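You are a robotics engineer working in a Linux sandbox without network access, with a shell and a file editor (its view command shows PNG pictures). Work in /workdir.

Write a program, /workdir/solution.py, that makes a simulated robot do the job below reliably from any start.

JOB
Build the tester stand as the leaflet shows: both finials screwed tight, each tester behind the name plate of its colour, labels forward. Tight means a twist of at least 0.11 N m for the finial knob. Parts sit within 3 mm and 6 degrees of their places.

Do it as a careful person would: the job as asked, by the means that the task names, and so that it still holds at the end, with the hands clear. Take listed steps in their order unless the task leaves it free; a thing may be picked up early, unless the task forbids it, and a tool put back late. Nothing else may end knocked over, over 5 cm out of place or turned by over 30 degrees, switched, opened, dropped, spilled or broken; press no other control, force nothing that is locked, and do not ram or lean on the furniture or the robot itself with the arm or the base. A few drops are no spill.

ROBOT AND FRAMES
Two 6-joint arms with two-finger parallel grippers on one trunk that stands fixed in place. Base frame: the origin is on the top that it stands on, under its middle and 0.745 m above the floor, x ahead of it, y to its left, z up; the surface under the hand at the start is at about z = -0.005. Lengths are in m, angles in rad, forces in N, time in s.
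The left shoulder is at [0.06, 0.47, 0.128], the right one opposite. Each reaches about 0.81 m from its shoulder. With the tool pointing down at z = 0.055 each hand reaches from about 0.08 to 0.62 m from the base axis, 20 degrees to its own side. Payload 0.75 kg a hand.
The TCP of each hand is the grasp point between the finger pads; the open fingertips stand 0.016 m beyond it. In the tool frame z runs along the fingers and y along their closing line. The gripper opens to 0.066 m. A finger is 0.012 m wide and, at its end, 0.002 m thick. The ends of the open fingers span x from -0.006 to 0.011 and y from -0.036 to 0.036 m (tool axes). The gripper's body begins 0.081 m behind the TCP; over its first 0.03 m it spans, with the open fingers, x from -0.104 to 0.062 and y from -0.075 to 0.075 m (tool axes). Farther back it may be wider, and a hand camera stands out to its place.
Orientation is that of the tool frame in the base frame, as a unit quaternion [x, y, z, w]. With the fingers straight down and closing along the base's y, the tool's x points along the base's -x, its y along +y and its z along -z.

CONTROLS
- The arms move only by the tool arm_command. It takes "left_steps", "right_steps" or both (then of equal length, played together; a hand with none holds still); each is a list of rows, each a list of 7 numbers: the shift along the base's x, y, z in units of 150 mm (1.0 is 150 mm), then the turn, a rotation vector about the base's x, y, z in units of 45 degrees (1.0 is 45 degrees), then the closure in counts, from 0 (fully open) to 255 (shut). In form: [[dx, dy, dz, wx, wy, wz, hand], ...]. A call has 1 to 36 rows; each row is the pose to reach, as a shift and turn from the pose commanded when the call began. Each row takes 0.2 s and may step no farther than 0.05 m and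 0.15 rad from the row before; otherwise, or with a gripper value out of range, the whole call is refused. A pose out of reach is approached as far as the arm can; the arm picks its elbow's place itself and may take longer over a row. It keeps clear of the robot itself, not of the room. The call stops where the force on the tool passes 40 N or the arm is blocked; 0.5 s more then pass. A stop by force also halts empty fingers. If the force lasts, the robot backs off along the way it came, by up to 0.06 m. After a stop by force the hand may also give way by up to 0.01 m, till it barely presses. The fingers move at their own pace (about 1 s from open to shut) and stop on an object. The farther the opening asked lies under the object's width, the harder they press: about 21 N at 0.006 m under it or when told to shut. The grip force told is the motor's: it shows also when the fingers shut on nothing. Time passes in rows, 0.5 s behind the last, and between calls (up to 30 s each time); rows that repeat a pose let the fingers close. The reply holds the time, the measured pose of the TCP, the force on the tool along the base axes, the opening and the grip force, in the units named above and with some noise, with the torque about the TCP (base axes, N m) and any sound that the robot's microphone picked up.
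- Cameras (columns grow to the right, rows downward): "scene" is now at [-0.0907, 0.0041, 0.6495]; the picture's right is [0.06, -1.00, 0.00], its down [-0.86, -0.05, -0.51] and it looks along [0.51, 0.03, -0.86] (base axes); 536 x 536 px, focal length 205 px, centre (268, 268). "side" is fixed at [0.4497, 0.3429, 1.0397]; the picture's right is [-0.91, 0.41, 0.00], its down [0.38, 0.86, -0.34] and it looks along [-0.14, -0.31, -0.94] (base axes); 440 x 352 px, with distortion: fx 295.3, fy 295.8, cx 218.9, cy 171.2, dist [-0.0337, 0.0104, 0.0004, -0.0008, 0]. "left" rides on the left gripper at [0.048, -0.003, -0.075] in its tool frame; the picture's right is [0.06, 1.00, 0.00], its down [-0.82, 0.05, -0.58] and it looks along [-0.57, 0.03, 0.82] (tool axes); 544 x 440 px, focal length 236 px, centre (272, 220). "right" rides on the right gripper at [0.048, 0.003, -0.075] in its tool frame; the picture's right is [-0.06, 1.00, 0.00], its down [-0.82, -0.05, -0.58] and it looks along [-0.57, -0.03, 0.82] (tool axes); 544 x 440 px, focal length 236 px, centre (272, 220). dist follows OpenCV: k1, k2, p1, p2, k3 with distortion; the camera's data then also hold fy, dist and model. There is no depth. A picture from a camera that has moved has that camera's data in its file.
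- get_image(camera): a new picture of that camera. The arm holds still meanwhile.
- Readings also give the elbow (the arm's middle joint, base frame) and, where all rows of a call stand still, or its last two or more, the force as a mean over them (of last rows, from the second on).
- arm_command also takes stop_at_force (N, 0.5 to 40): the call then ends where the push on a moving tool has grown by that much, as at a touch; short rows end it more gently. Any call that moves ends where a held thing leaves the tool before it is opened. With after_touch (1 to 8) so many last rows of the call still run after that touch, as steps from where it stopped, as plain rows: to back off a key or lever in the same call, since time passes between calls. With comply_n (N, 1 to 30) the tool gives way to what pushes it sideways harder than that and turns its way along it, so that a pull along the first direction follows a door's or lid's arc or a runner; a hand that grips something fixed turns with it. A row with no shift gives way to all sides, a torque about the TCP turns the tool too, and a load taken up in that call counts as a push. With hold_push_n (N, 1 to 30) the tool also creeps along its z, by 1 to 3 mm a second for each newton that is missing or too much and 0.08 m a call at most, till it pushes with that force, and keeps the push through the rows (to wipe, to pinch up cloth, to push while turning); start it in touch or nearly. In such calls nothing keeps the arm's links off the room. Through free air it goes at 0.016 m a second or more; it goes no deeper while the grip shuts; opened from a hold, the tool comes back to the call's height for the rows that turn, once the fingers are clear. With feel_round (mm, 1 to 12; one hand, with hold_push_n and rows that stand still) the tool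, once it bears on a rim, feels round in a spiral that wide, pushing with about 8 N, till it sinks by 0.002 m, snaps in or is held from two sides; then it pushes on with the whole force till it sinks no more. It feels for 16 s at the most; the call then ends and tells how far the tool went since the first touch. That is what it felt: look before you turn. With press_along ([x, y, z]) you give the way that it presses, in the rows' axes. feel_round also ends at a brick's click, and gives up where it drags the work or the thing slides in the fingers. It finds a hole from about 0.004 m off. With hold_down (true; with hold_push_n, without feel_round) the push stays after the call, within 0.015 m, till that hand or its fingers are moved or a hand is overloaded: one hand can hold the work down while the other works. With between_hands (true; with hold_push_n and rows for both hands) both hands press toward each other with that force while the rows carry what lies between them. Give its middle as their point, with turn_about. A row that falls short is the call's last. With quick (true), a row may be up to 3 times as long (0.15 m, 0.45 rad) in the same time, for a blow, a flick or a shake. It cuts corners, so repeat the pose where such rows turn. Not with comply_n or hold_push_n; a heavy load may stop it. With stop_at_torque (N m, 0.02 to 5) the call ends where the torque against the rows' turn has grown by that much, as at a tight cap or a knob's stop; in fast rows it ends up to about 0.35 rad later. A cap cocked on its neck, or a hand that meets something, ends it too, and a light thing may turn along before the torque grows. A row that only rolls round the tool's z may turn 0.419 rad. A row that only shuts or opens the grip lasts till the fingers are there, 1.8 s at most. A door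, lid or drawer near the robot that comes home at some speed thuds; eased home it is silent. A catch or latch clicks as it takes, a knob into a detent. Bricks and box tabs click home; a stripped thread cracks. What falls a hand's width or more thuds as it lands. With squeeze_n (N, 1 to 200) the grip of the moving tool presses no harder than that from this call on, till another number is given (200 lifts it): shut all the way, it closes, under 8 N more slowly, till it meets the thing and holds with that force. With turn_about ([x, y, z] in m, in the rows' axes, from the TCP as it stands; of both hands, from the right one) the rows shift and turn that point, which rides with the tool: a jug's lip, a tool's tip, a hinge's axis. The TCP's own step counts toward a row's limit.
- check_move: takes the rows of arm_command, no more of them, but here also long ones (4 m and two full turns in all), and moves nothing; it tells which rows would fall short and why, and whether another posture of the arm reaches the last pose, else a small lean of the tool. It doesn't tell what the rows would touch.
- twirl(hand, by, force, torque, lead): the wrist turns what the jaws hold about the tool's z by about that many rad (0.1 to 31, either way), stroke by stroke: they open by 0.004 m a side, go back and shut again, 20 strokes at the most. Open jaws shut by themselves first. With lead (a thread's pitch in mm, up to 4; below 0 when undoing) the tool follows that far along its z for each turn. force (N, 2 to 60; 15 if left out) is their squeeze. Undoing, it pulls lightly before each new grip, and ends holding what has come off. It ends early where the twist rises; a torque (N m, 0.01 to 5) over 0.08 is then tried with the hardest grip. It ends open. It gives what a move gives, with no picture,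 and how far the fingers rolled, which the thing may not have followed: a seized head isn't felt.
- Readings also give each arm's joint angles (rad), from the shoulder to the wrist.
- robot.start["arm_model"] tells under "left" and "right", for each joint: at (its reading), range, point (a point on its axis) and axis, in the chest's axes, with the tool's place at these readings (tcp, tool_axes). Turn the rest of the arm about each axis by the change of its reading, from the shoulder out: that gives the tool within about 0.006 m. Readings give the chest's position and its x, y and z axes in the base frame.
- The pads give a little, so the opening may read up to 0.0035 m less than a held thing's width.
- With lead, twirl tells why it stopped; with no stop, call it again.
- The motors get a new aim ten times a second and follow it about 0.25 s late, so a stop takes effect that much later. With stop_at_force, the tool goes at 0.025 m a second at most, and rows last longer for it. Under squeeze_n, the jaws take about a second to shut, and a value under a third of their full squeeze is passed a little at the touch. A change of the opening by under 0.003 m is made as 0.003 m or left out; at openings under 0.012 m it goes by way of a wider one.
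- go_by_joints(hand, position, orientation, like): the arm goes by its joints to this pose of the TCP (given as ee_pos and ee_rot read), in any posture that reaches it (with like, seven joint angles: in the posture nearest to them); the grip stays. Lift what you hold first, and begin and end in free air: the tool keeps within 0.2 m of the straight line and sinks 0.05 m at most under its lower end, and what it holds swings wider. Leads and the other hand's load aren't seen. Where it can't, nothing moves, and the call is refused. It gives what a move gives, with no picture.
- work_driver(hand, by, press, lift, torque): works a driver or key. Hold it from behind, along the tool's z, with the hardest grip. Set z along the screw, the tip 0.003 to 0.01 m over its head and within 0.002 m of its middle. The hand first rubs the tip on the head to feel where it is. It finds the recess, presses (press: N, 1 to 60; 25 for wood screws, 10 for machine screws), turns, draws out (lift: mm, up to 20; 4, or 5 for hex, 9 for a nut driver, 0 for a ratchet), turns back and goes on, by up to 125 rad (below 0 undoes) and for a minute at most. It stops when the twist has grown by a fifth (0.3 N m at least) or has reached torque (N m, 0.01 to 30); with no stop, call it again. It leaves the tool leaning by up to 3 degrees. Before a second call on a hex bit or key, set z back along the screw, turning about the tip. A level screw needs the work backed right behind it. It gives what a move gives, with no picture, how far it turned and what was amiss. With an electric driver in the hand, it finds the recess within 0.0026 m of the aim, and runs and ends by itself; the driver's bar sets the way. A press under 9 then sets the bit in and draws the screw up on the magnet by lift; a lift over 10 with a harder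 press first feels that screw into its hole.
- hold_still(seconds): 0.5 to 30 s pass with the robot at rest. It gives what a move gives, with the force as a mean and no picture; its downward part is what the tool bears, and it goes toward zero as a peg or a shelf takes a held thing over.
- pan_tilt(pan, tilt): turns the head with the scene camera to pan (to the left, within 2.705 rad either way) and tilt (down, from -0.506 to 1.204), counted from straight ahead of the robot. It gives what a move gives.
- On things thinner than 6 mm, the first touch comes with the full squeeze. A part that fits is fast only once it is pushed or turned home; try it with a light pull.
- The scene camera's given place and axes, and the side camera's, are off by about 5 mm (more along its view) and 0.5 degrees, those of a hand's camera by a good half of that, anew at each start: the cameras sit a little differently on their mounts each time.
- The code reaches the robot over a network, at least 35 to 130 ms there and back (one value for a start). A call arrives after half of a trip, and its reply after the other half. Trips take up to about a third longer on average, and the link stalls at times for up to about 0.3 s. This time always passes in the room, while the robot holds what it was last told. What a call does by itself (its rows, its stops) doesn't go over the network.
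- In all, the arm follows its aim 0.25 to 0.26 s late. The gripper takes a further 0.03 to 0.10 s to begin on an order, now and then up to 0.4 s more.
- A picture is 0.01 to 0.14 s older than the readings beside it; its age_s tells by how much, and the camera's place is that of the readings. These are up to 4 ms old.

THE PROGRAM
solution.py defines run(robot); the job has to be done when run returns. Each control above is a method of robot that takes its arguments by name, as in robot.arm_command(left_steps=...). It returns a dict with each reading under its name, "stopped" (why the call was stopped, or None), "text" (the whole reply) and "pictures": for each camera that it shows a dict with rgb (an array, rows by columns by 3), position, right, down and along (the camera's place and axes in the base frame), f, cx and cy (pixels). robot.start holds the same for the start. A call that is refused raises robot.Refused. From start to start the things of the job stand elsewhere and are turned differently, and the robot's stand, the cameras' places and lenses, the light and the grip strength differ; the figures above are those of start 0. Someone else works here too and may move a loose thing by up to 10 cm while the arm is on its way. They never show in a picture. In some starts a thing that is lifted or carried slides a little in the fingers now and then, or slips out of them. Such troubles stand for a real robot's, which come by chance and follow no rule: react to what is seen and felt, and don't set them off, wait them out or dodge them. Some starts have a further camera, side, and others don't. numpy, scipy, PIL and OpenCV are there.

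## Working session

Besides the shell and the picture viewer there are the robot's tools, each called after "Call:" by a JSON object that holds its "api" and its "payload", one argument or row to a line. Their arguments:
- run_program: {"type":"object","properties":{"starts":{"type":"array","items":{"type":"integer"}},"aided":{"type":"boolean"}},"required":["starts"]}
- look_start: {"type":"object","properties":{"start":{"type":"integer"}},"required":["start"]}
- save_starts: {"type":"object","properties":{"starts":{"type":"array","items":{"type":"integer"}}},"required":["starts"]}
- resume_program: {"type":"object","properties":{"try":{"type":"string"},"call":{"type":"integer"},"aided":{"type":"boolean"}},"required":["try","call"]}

Start 0 reads:
time: 0.0
left_ee_pos: [0.3512, 0.0279, 0.217]
left_ee_rot: [0.004, 1.0, 0.004, -0.003]
left_contact_force: [-0.1, 0.3, -1.0]
left_ft_torque: [-0.02, -0.05, 0.01]
left_gripper_width: 0.0659
left_grasp_force: 0.0
left_joint angles: [0.988, 0.822, 0.0, 0.309, 0.002, 2.021, 0.981]
left_elbow: [0.2029, 0.2531, 0.2889]
right_ee_pos: [0.2899, -0.2023, 0.2849]
right_ee_rot: [-0.004, 1.0, -0.009, -0.007]
right_contact_force: [-0.7, -1.1, 0.3]
right_ft_torque: [0.0, 0.0, 0.0]
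right_gripper_width: 0.0659
right_grasp_force: 0.0
right_joint angles: [0.862, 0.01, 0.0, 1.368, 0.0, 1.785, 0.853]
right_elbow: [0.1009, -0.422, 0.427]
chest position: [-0.0, -0.0002, 0.1278]
chest axes: [[1.0, 0.0003, 0.0], [-0.0003, 1.0, 0.0], [0.0, 0.0, 1.0]]
head pan, tilt: [0.061, 1.033]
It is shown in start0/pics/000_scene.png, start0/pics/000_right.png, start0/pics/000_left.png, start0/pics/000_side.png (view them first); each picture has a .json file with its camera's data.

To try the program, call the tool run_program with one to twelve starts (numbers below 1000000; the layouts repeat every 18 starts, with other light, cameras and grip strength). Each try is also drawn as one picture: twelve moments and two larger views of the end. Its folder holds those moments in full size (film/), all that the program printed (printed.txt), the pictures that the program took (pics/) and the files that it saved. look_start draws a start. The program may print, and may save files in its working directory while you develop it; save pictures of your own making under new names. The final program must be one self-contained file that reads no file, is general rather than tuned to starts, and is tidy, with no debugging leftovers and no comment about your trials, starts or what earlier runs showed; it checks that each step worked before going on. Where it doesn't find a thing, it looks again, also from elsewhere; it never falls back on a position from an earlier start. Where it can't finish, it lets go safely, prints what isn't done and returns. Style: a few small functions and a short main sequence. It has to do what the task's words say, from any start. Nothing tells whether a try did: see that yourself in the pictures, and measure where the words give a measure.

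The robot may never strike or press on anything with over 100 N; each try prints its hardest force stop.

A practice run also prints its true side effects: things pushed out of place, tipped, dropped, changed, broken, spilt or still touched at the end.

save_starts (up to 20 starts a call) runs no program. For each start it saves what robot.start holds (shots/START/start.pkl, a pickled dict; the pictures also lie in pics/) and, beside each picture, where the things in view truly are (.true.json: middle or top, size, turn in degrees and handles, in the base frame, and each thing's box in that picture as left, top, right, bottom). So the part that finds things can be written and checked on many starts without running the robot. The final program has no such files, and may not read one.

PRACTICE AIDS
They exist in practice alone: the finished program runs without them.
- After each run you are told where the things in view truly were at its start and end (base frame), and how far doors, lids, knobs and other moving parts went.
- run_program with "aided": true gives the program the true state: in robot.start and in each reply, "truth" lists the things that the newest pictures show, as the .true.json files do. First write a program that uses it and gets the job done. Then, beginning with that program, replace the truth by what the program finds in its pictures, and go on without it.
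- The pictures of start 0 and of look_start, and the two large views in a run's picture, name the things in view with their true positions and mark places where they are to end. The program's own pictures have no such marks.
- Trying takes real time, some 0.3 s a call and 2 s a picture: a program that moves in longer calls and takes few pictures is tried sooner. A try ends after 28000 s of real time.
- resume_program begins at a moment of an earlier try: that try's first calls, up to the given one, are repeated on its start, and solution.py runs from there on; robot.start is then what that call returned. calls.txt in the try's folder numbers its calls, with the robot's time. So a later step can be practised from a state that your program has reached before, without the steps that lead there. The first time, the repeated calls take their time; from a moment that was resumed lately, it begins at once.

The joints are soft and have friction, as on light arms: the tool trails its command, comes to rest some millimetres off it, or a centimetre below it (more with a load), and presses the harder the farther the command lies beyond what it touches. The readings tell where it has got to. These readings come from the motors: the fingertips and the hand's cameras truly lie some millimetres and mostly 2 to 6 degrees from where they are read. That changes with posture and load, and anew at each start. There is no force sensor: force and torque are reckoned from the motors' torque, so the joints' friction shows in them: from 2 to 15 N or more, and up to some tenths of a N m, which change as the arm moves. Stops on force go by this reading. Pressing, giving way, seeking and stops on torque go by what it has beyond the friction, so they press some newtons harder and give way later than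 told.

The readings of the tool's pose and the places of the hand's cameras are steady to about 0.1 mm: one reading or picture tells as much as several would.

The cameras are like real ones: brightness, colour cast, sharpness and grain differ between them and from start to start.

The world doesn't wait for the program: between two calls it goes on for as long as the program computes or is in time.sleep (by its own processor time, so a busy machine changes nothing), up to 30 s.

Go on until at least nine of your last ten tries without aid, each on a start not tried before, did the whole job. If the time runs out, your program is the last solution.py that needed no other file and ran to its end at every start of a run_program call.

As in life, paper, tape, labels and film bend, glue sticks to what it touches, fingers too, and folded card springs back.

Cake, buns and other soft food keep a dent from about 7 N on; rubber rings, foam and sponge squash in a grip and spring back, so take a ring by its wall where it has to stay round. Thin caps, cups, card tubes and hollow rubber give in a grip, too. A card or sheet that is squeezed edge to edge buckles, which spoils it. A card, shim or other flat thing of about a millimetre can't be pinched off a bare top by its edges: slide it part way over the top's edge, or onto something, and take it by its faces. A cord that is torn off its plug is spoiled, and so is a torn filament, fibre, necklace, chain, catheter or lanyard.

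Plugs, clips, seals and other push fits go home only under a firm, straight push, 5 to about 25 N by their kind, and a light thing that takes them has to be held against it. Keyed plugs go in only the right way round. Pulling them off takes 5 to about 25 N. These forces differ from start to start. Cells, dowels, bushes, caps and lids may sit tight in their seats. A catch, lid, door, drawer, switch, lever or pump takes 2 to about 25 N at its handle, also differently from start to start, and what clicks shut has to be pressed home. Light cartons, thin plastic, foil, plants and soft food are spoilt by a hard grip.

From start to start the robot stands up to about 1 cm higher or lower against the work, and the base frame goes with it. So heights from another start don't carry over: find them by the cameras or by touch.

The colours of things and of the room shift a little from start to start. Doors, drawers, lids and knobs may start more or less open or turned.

```bash
cd /workdir; ls -laR . | head -50; cat start0/pics/*.json | head -150
```

```text
.:
total 16
drwxr-xr-x  4 agent agent 4096 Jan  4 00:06 .
drwxr-xr-x 22 root  root  4096 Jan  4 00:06 ..
drwxr-xr-x  2 agent agent 4096 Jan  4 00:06 pics
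drwxr-xr-x  3 agent agent 4096 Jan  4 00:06 start0

./pics:
total 8
drwxr-xr-x 2 agent agent 4096 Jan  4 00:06 .
drwxr-xr-x 4 agent agent 4096 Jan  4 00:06 ..

./start0:
total 12
drwxr-xr-x 3 agent agent 4096 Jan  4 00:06 .
drwxr-xr-x 4 agent agent 4096 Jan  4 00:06 ..
drwxr-xr-x 2 agent agent 4096 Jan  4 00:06 pics

./start0/pics:
total 1232
drwxr-xr-x 2 agent agent   4096 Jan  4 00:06 .
drwxr-xr-x 3 agent agent   4096 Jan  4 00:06 ..
-rw-r--r-- 1 agent agent    197 Jan  1  1970 000_left.json
-rw-r--r-- 1 agent agent 275458 Jan  1  1970 000_left.png
-rw-r--r-- 1 agent agent    200 Jan  1  1970 000_right.json
-rw-r--r-- 1 agent agent 278550 Jan  1  1970 000_right.png
-rw-r--r-- 1 agent agent    197 Jan  1  1970 000_scene.json
-rw-r--r-- 1 agent agent 427210 Jan  1  1970 000_scene.png
-rw-r--r-- 1 agent agent    276 Jan  1  1970 000_side.json
-rw-r--r-- 1 agent agent 243005 Jan  1  1970 000_side.png
{"position": [0.3043, 0.0241, 0.2933], "right": [-0.0513, 0.9987, 0.0081], "down": [0.8204, 0.0375, 0.5706], "along": [0.5694, 0.0359, -0.8212], "f": 236.1, "cx": 272.0, "cy": 220.0, "age_s": 0.05}{"position": [0.2426, -0.1987, 0.3618], "right": [0.0536, 0.9984, -0.0181], "down": [0.8244, -0.0341, 0.565], "along": [0.5635, -0.0452, -0.8249], "f": 236.1, "cx": 272.0, "cy": 220.0, "age_s": 0.045}{"position": [-0.0907, 0.0041, 0.6495], "right": [0.0606, -0.9982, 0.0], "down": [-0.8571, -0.052, -0.5126], "along": [0.5116, 0.031, -0.8586], "f": 205.0, "cx": 268.0, "cy": 268.0, "age_s": 0.041}{"position": [0.4497, 0.3429, 1.0397], "right": [-0.9142, 0.4053, 0.0], "down": [0.3818, 0.861, -0.3362], "along": [-0.1363, -0.3073, -0.9418], "f": 295.3, "cx": 218.9, "cy": 171.2, "fy": 295.8, "dist": [-0.0337, 0.0104, 0.0004, -0.0008, 0], "model": "radial", "age_s": 0.095}
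```

View /workdir/start0/pics/000_scene.png

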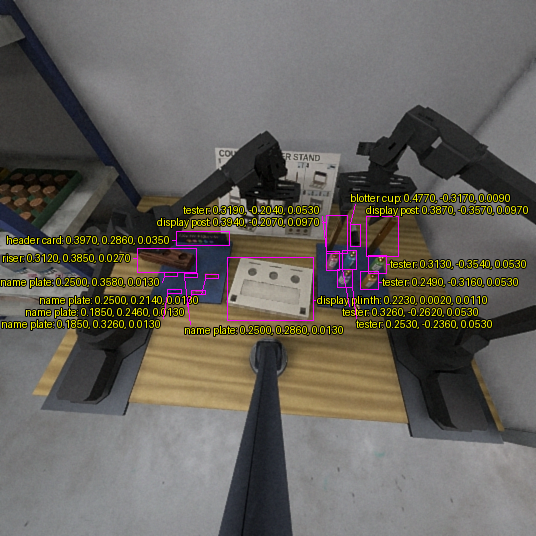

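View /workdir/start0/pics/000_right.png

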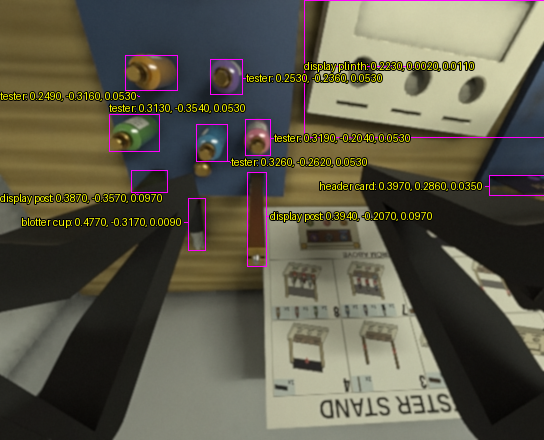

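View /workdir/start0/pics/000_left.png

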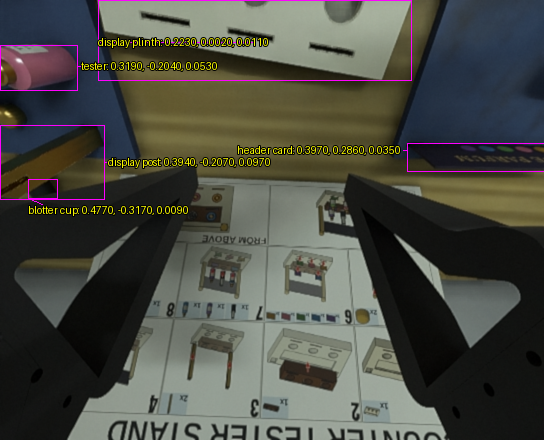

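View /workdir/start0/pics/000_side.png

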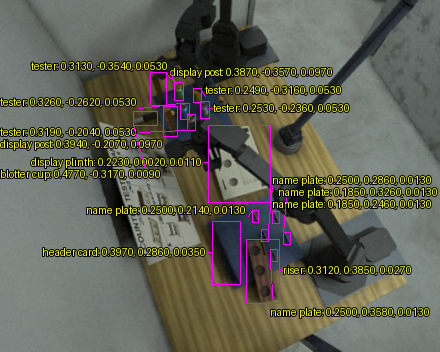

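Call:
{"api": "save_starts", "payload": {
  "starts": [0,1,2,3,4,5,6,7,8,9,10,11,12,13,14,15,16,17]
}}

```text
shots/0: start.pkl, pics/000_scene.true.json, pics/000_right.true.json, pics/000_left.true.json, pics/000_side.true.json
shots/1: start.pkl, pics/000_scene.true.json, pics/000_right.true.json, pics/000_left.true.json, pics/000_side.true.json
shots/2: start.pkl, pics/000_scene.true.json, pics/000_right.true.json, pics/000_left.true.json, pics/000_side.true.json
shots/3: start.pkl, pics/000_scene.true.json, pics/000_right.true.json, pics/000_left.true.json, pics/000_side.true.json
shots/4: start.pkl, pics/000_scene.true.json, pics/000_right.true.json, pics/000_left.true.json, pics/000_side.true.json
shots/5: start.pkl, pics/000_scene.true.json, pics/000_right.true.json, pics/000_left.true.json, pics/000_side.true.json
shots/6: start.pkl, pics/000_scene.true.json, pics/000_right.true.json, pics/000_left.true.json, pics/000_side.true.json
shots/7: start.pkl, pics/000_scene.true.json, pics/000_right.true.json, pics/000_left.true.json, pics/000_side.true.json
shots/8: start.pkl, pics/000_scene.true.json, pics/000_right.true.json, pics/000_left.true.json, pics/000_side.true.json
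shots/9: start.pkl, pics/000_scene.true.json, pics/000_right.true.json, pics/000_left.true.json, pics/000_side.true.json
shots/10: start.pkl, pics/000_scene.true.json, pics/000_right.true.json, pics/000_left.true.json, pics/000_side.true.json
shots/11: start.pkl, pics/000_scene.true.json, pics/000_right.true.json, pics/000_left.true.json, pics/000_side.true.json
shots/12: start.pkl, pics/000_scene.true.json, pics/000_right.true.json, pics/000_left.true.json, pics/000_side.true.json
shots/13: start.pkl, pics/000_scene.true.json, pics/000_right.true.json, pics/000_left.true.json, pics/000_side.true.json
shots/14: start.pkl, pics/000_scene.true.json, pics/000_right.true.json, pics/000_left.true.json, pics/000_side.true.json
shots/15: start.pkl, pics/000_scene.true.json, pics/000_right.true.json, pics/000_left.true.json, pics/000_side.true.json
shots/16: start.pkl, pics/000_scene.true.json, pics/000_right.true.json, pics/000_left.true.json, pics/000_side.true.json
shots/17: start.pkl, pics/000_scene.true.json, pics/000_right.true.json, pics/000_left.true.json, pics/000_side.true.json
```

Call:
{"api": "look_start", "payload": {
  "start": 1
}}

```text
time: 0.0
left_ee_pos: [0.3958, 0.4679, 0.2681]
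left_ee_rot: [0.006, 1.0, -0.001, -0.01]
left_contact_force: [0.5, -0.5, 0.5]
left_ft_torque: [0.0, 0.01, -0.01]
left_gripper_width: 0.066
left_grasp_force: 0.2
left_joint angles: [0.005, -0.058, 0.0, 1.504, 0.002, 1.716, -0.007]
left_elbow: [0.1021, 0.47, 0.4312]
right_ee_pos: [0.3279, -0.3809, 0.2749]
right_ee_rot: [0.001, 1.0, -0.003, -0.008]
right_contact_force: [0.2, -0.7, 0.4]
right_ft_torque: [-0.01, 0.03, 0.0]
right_gripper_width: 0.066
right_grasp_force: 0.1
right_joint angles: [0.321, -0.234, 0.0, 1.667, 0.0, 1.726, 0.321]
right_elbow: [0.0492, -0.474, 0.434]
chest position: [-0.0001, -0.0, 0.1279]
chest axes: [[1.0, 0.0, 0.0], [0.0, 1.0, 0.0], [0.0, 0.0, 1.0]]
head pan, tilt: [-0.18, 1.033]
pictures: runs/002_start1/pics/000_scene.png, runs/002_start1/pics/000_right.png, runs/002_start1/pics/000_left.png, runs/002_start1/pics/000_side.png
```

```bash
cd /workdir; cat shots/0/pics/000_scene.true.json; echo; python3 -c "
import pickle
s=pickle.load(open('shots/0/start.pkl','rb'))
for k,v in s.items():
    if k=='pictures':
        for c,p in v.items(): print(c,{a:(b if a!='rgb' else b.shape) for a,b in p.items()})
    else: print(k,repr(v))
"; nproc; free -g; python3 -c "import cv2,scipy,numpy;print(cv2.__version__,scipy.__version__,numpy.__version__)"; pip list 2>/dev/null; ls shots/*/pics | head -40
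```

```text
{"time_s": 0.0, "things": [{"name": "display plinth", "centre": [0.223, 0.002, 0.011], "size": [0.26, 0.176, 0.032], "yaw": 82.0, "tilt": 0, "foot_top_z": [-0.005, 0.027], "box": [227, 257, 313, 320]}, {"name": "riser", "centre": [0.312, 0.385, 0.027], "size": [0.19, 0.056, 0.036], "yaw": -102.0, "tilt": 0, "foot_top_z": [0.009, 0.045], "box": [137, 248, 196, 272]}, {"name": "display post", "centre": [0.394, -0.207, 0.097], "size": [0.018, 0.022, 0.197], "yaw": -93.0, "tilt": 0, "foot_top_z": [-0.001, 0.196], "box": [326, 215, 347, 253]}, {"name": "display post", "centre": [0.387, -0.357, 0.097], "size": [0.018, 0.022, 0.197], "yaw": -93.0, "tilt": 0, "foot_top_z": [-0.001, 0.196], "box": [366, 216, 398, 256]}, {"name": "header card", "centre": [0.397, 0.286, 0.035], "size": [0.214, 0.003, 0.072], "yaw": -90.0, "tilt": 0, "foot_top_z": [-0.001, 0.071], "box": [176, 231, 229, 245]}, {"name": "name plate", "centre": [0.25, 0.214, 0.013], "size": [0.04, 0.003, 0.028], "yaw": -90.0, "tilt": 0, "foot_top_z": [-0.001, 0.027], "box": [205, 274, 218, 278]}, {"name": "tester", "centre": [0.249, -0.316, 0.053], "size": [0.03, 0.03, 0.088], "yaw": -58.0, "tilt": 0, "foot_top_z": [0.009, 0.097], "box": [360, 271, 378, 289]}, {"name": "name plate", "centre": [0.185, 0.246, 0.013], "size": [0.04, 0.003, 0.028], "yaw": -90.0, "tilt": 0, "foot_top_z": [-0.001, 0.027], "box": [191, 290, 205, 294]}, {"name": "tester", "centre": [0.319, -0.204, 0.053], "size": [0.03, 0.03, 0.088], "yaw": -68.0, "tilt": 0, "foot_top_z": [0.009, 0.097], "box": [326, 251, 339, 270]}, {"name": "name plate", "centre": [0.25, 0.358, 0.013], "size": [0.04, 0.003, 0.028], "yaw": -90.0, "tilt": 0, "foot_top_z": [-0.001, 0.027], "box": [164, 272, 177, 276]}, {"name": "tester", "centre": [0.313, -0.354,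 0.053], "size": [0.03, 0.03, 0.088], "yaw": -83.0, "tilt": 0, "foot_top_z": [0.009, 0.097], "box": [368, 255, 386, 273]}, {"name": "name plate", "centre": [0.185, 0.326, 0.013], "size": [0.04, 0.003, 0.028], "yaw": -90.0, "tilt": 0, "foot_top_z": [-0.001, 0.027], "box": [167, 289, 181, 293]}, {"name": "tester", "centre": [0.326, -0.262, 0.053], "size": [0.03, 0.03, 0.088], "yaw": -8.0, "tilt": 0, "foot_top_z": [0.009, 0.097], "box": [342, 250, 356, 269]}, {"name": "name plate", "centre": [0.25, 0.286, 0.013], "size": [0.04, 0.003, 0.028], "yaw": -90.0, "tilt": 0, "foot_top_z": [-0.001, 0.027], "box": [184, 273, 197, 277]}, {"name": "tester", "centre": [0.253, -0.236, 0.053], "size": [0.03, 0.03, 0.088], "yaw": -108.0, "tilt": 0, "foot_top_z": [0.009, 0.097], "box": [337, 269, 352, 287]}, {"name": "blotter cup", "centre": [0.477, -0.317, 0.009], "size": [0.03, 0.03, 0.094], "yaw": 87.0, "tilt": 90, "foot_top_z": [-0.008, 0.027], "box": [350, 224, 360, 246]}]}
stopped None
text 'time: 0.0\nleft_ee_pos: [0.3512, 0.0279, 0.217]\nleft_ee_rot: [0.004, 1.0, 0.004, -0.003]\nleft_contact_force: [-0.1, 0.3, -1.0]\nleft_ft_torque: [-0.02, -0.05, 0.01]\nleft_gripper_width: 0.0659\nleft_grasp_force: 0.0\nleft_joint angles: [0.988, 0.822, 0.0, 0.309, 0.002, 2.021, 0.981]\nleft_elbow: [0.2029, 0.2531, 0.2889]\nright_ee_pos: [0.2899, -0.2023, 0.2849]\nright_ee_rot: [-0.004, 1.0, -0.009, -0.007]\nright_contact_force: [-0.7, -1.1, 0.3]\nright_ft_torque: [0.0, 0.0, 0.0]\nright_gripper_width: 0.0659\nright_grasp_force: 0.0\nright_joint angles: [0.862, 0.01, 0.0, 1.368, 0.0, 1.785, 0.853]\nright_elbow: [0.1009, -0.422, 0.427]\nchest position: [-0.0, -0.0002, 0.1278]\nchest axes: [[1.0, 0.0003, 0.0], [-0.0003, 1.0, 0.0], [0.0, 0.0, 1.0]]\nhead pan, tilt: [0.061, 1.033]'
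time 0.0
left_ee_pos [0.3512, 0.0279, 0.217]
left_ee_rot [0.004, 1.0, 0.004, -0.003]
left_contact_force [-0.1, 0.3, -1.0]
left_ft_torque [-0.02, -0.05, 0.01]
left_gripper_width 0.0659
left_grasp_force 0.0
left_joint angles [0.988, 0.822, 0.0, 0.309, 0.002, 2.021, 0.981]
left_elbow [0.2029, 0.2531, 0.2889]
right_ee_pos [0.2899, -0.2023, 0.2849]
right_ee_rot [-0.004, 1.0, -0.009, -0.007]
right_contact_force [-0.7, -1.1, 0.3]
right_ft_torque [0.0, 0.0, 0.0]
right_gripper_width 0.0659
right_grasp_force 0.0
right_joint angles [0.862, 0.01, 0.0, 1.368, 0.0, 1.785, 0.853]
right_elbow [0.1009, -0.422, 0.427]
chest position [-0.0, -0.0002, 0.1278]
chest axes [[1.0, 0.0003, 0.0], [-0.0003, 1.0, 0.0], [0.0, 0.0, 1.0]]
head pan, tilt [0.061, 1.033]
scene {'position': array([-0.0907,  0.0041,  0.6495]), 'right': array([ 0.0606, -0.9982,  0.    ]), 'down': array([-0.8571, -0.052 , -0.5126]), 'along': array([ 0.5116,  0.031 , -0.8586]), 'f': 205.0, 'cx': 268.0, 'cy': 268.0, 'age_s': 0.041, 'rgb': (536, 536, 3)}
right {'position': array([ 0.2426, -0.1987,  0.3618]), 'right': array([ 0.0536,  0.9984, -0.0181]), 'down': array([ 0.8244, -0.0341,  0.565 ]), 'along': array([ 0.5635, -0.0452, -0.8249]), 'f': 236.1, 'cx': 272.0, 'cy': 220.0, 'age_s': 0.045, 'rgb': (440, 544, 3)}
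left {'position': array([0.3043, 0.0241, 0.2933]), 'right': array([-0.0513,  0.9987,  0.0081]), 'down': array([0.8204, 0.0375, 0.5706]), 'along': array([ 0.5694,  0.0359, -0.8212]), 'f': 236.1, 'cx': 272.0, 'cy': 220.0, 'age_s': 0.05, 'rgb': (440, 544, 3)}
side {'position': array([0.4497, 0.3429, 1.0397]), 'right': array([-0.9142,  0.4053,  0.    ]), 'down': array([ 0.3818,  0.861 , -0.3362]), 'along': array([-0.1363, -0.3073, -0.9418]), 'f': 295.3, 'cx': 218.9, 'cy': 171.2, 'fy': 295.8, 'dist': array([-0.0337,  0.0104,  0.0004, -0.0008,  0.    ]), 'model': 'radial', 'age_s': 0.095, 'rgb': (352, 440, 3)}
arm_model {'left': {'at': [0.98786, 0.82135, 0.0, 0.30892, 0.00209, 2.02196, 0.98035], 'range': [[-3.05433, 3.05433], [-1.81514, 1.22173], [0.0, 0.0], [0.03491, 3.10669], [-3.05433, 3.05433], [-1.8326, 2.19911], [-3.05433, 3.05433]], 'point': [[0.06, 0.47, -0.048], [0.06, 0.47, 0.0], [0.06, 0.47, 0.0], [0.2032, 0.2528, 0.1608], [0.3028, 0.1018, 0.2461], [0.3526, 0.0262, 0.2887], [0.3518, 0.0271, 0.184]], 'axis': [[0.0, 0.0, -1.0], [0.8349, 0.5505, 0.0], [0.0, 0.0, 0.0], [0.8349, 0.5505, 0.0], [-0.4979, 0.7551, -0.4264], [0.8354, 0.5497, -0.002], [0.0074, -0.0078, 0.9999]], 'slides': [False, False, False, False, False, False, False], 'tcp': [0.3512, 0.0278, 0.089], 'tool_axes': [[-0.9999, 0.0076, 0.0067], [0.0076, 0.9999, 0.0077], [-0.0067, 0.0078, -0.9999]]}, 'right': {'at': [0.86132, 0.011, 0.0, 1.36764, -0.00035, 1.78565, 0.85399], 'range': [[-3.05433, 3.05433], [-1.81514, 1.22173], [0.0, 0.0], [0.03491, 3.10669], [-3.05433, 3.05433], [-1.8326, 2.19911], [-3.05433, 3.05433]], 'point': [[0.06, -0.47, -0.048], [0.06, -0.47, 0.0], [0.06, -0.47, 0.0], [0.1009, -0.4223, 0.2994], [0.2288, -0.2734, 0.3375], [0.2928, -0.1989, 0.3566], [0.2912, -0.2007, 0.2519]], 'axis': [[0.0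, 0.0, 1.0], [-0.7587, 0.6514, 0.0], [0.0, 0.0, 0.0], [-0.7587, 0.6514, 0.0], [0.6394, 0.7448, 0.1909], [-0.7587, 0.6515, -0.0004], [-0.0145, -0.0175, -0.9997]], 'slides': [False, False, False, False, False, False, False], 'tcp': [0.2899, -0.2024, 0.1569], 'tool_axes': [[-0.9999, -0.0064, 0.0138], [-0.0067, 0.9998, -0.0174], [-0.0137, -0.0175, -0.9998]]}}
2
               total        used        free      shared  buff/cache   available
Mem:               3           0           3           0           0           3
Swap:              0           0           0
4.12.0 1.16.1 2.3.5
shots/0/pics:
000_left.json
000_left.png
000_left.true.json
000_right.json
000_right.png
000_right.true.json
000_scene.json
000_scene.png
000_scene.true.json
000_side.json
000_side.png
000_side.true.json

shots/1/pics:
000_left.json
000_left.png
000_left.true.json
000_right.json
000_right.png
000_right.true.json
000_scene.json
000_scene.png
000_scene.true.json
000_side.json
000_side.png
000_side.true.json

shots/10/pics:
000_left.json
000_left.png
000_left.true.json
000_right.json
000_right.png
000_right.true.json
000_scene.json
000_scene.png
000_scene.true.json
000_side.json
000_side.png
```

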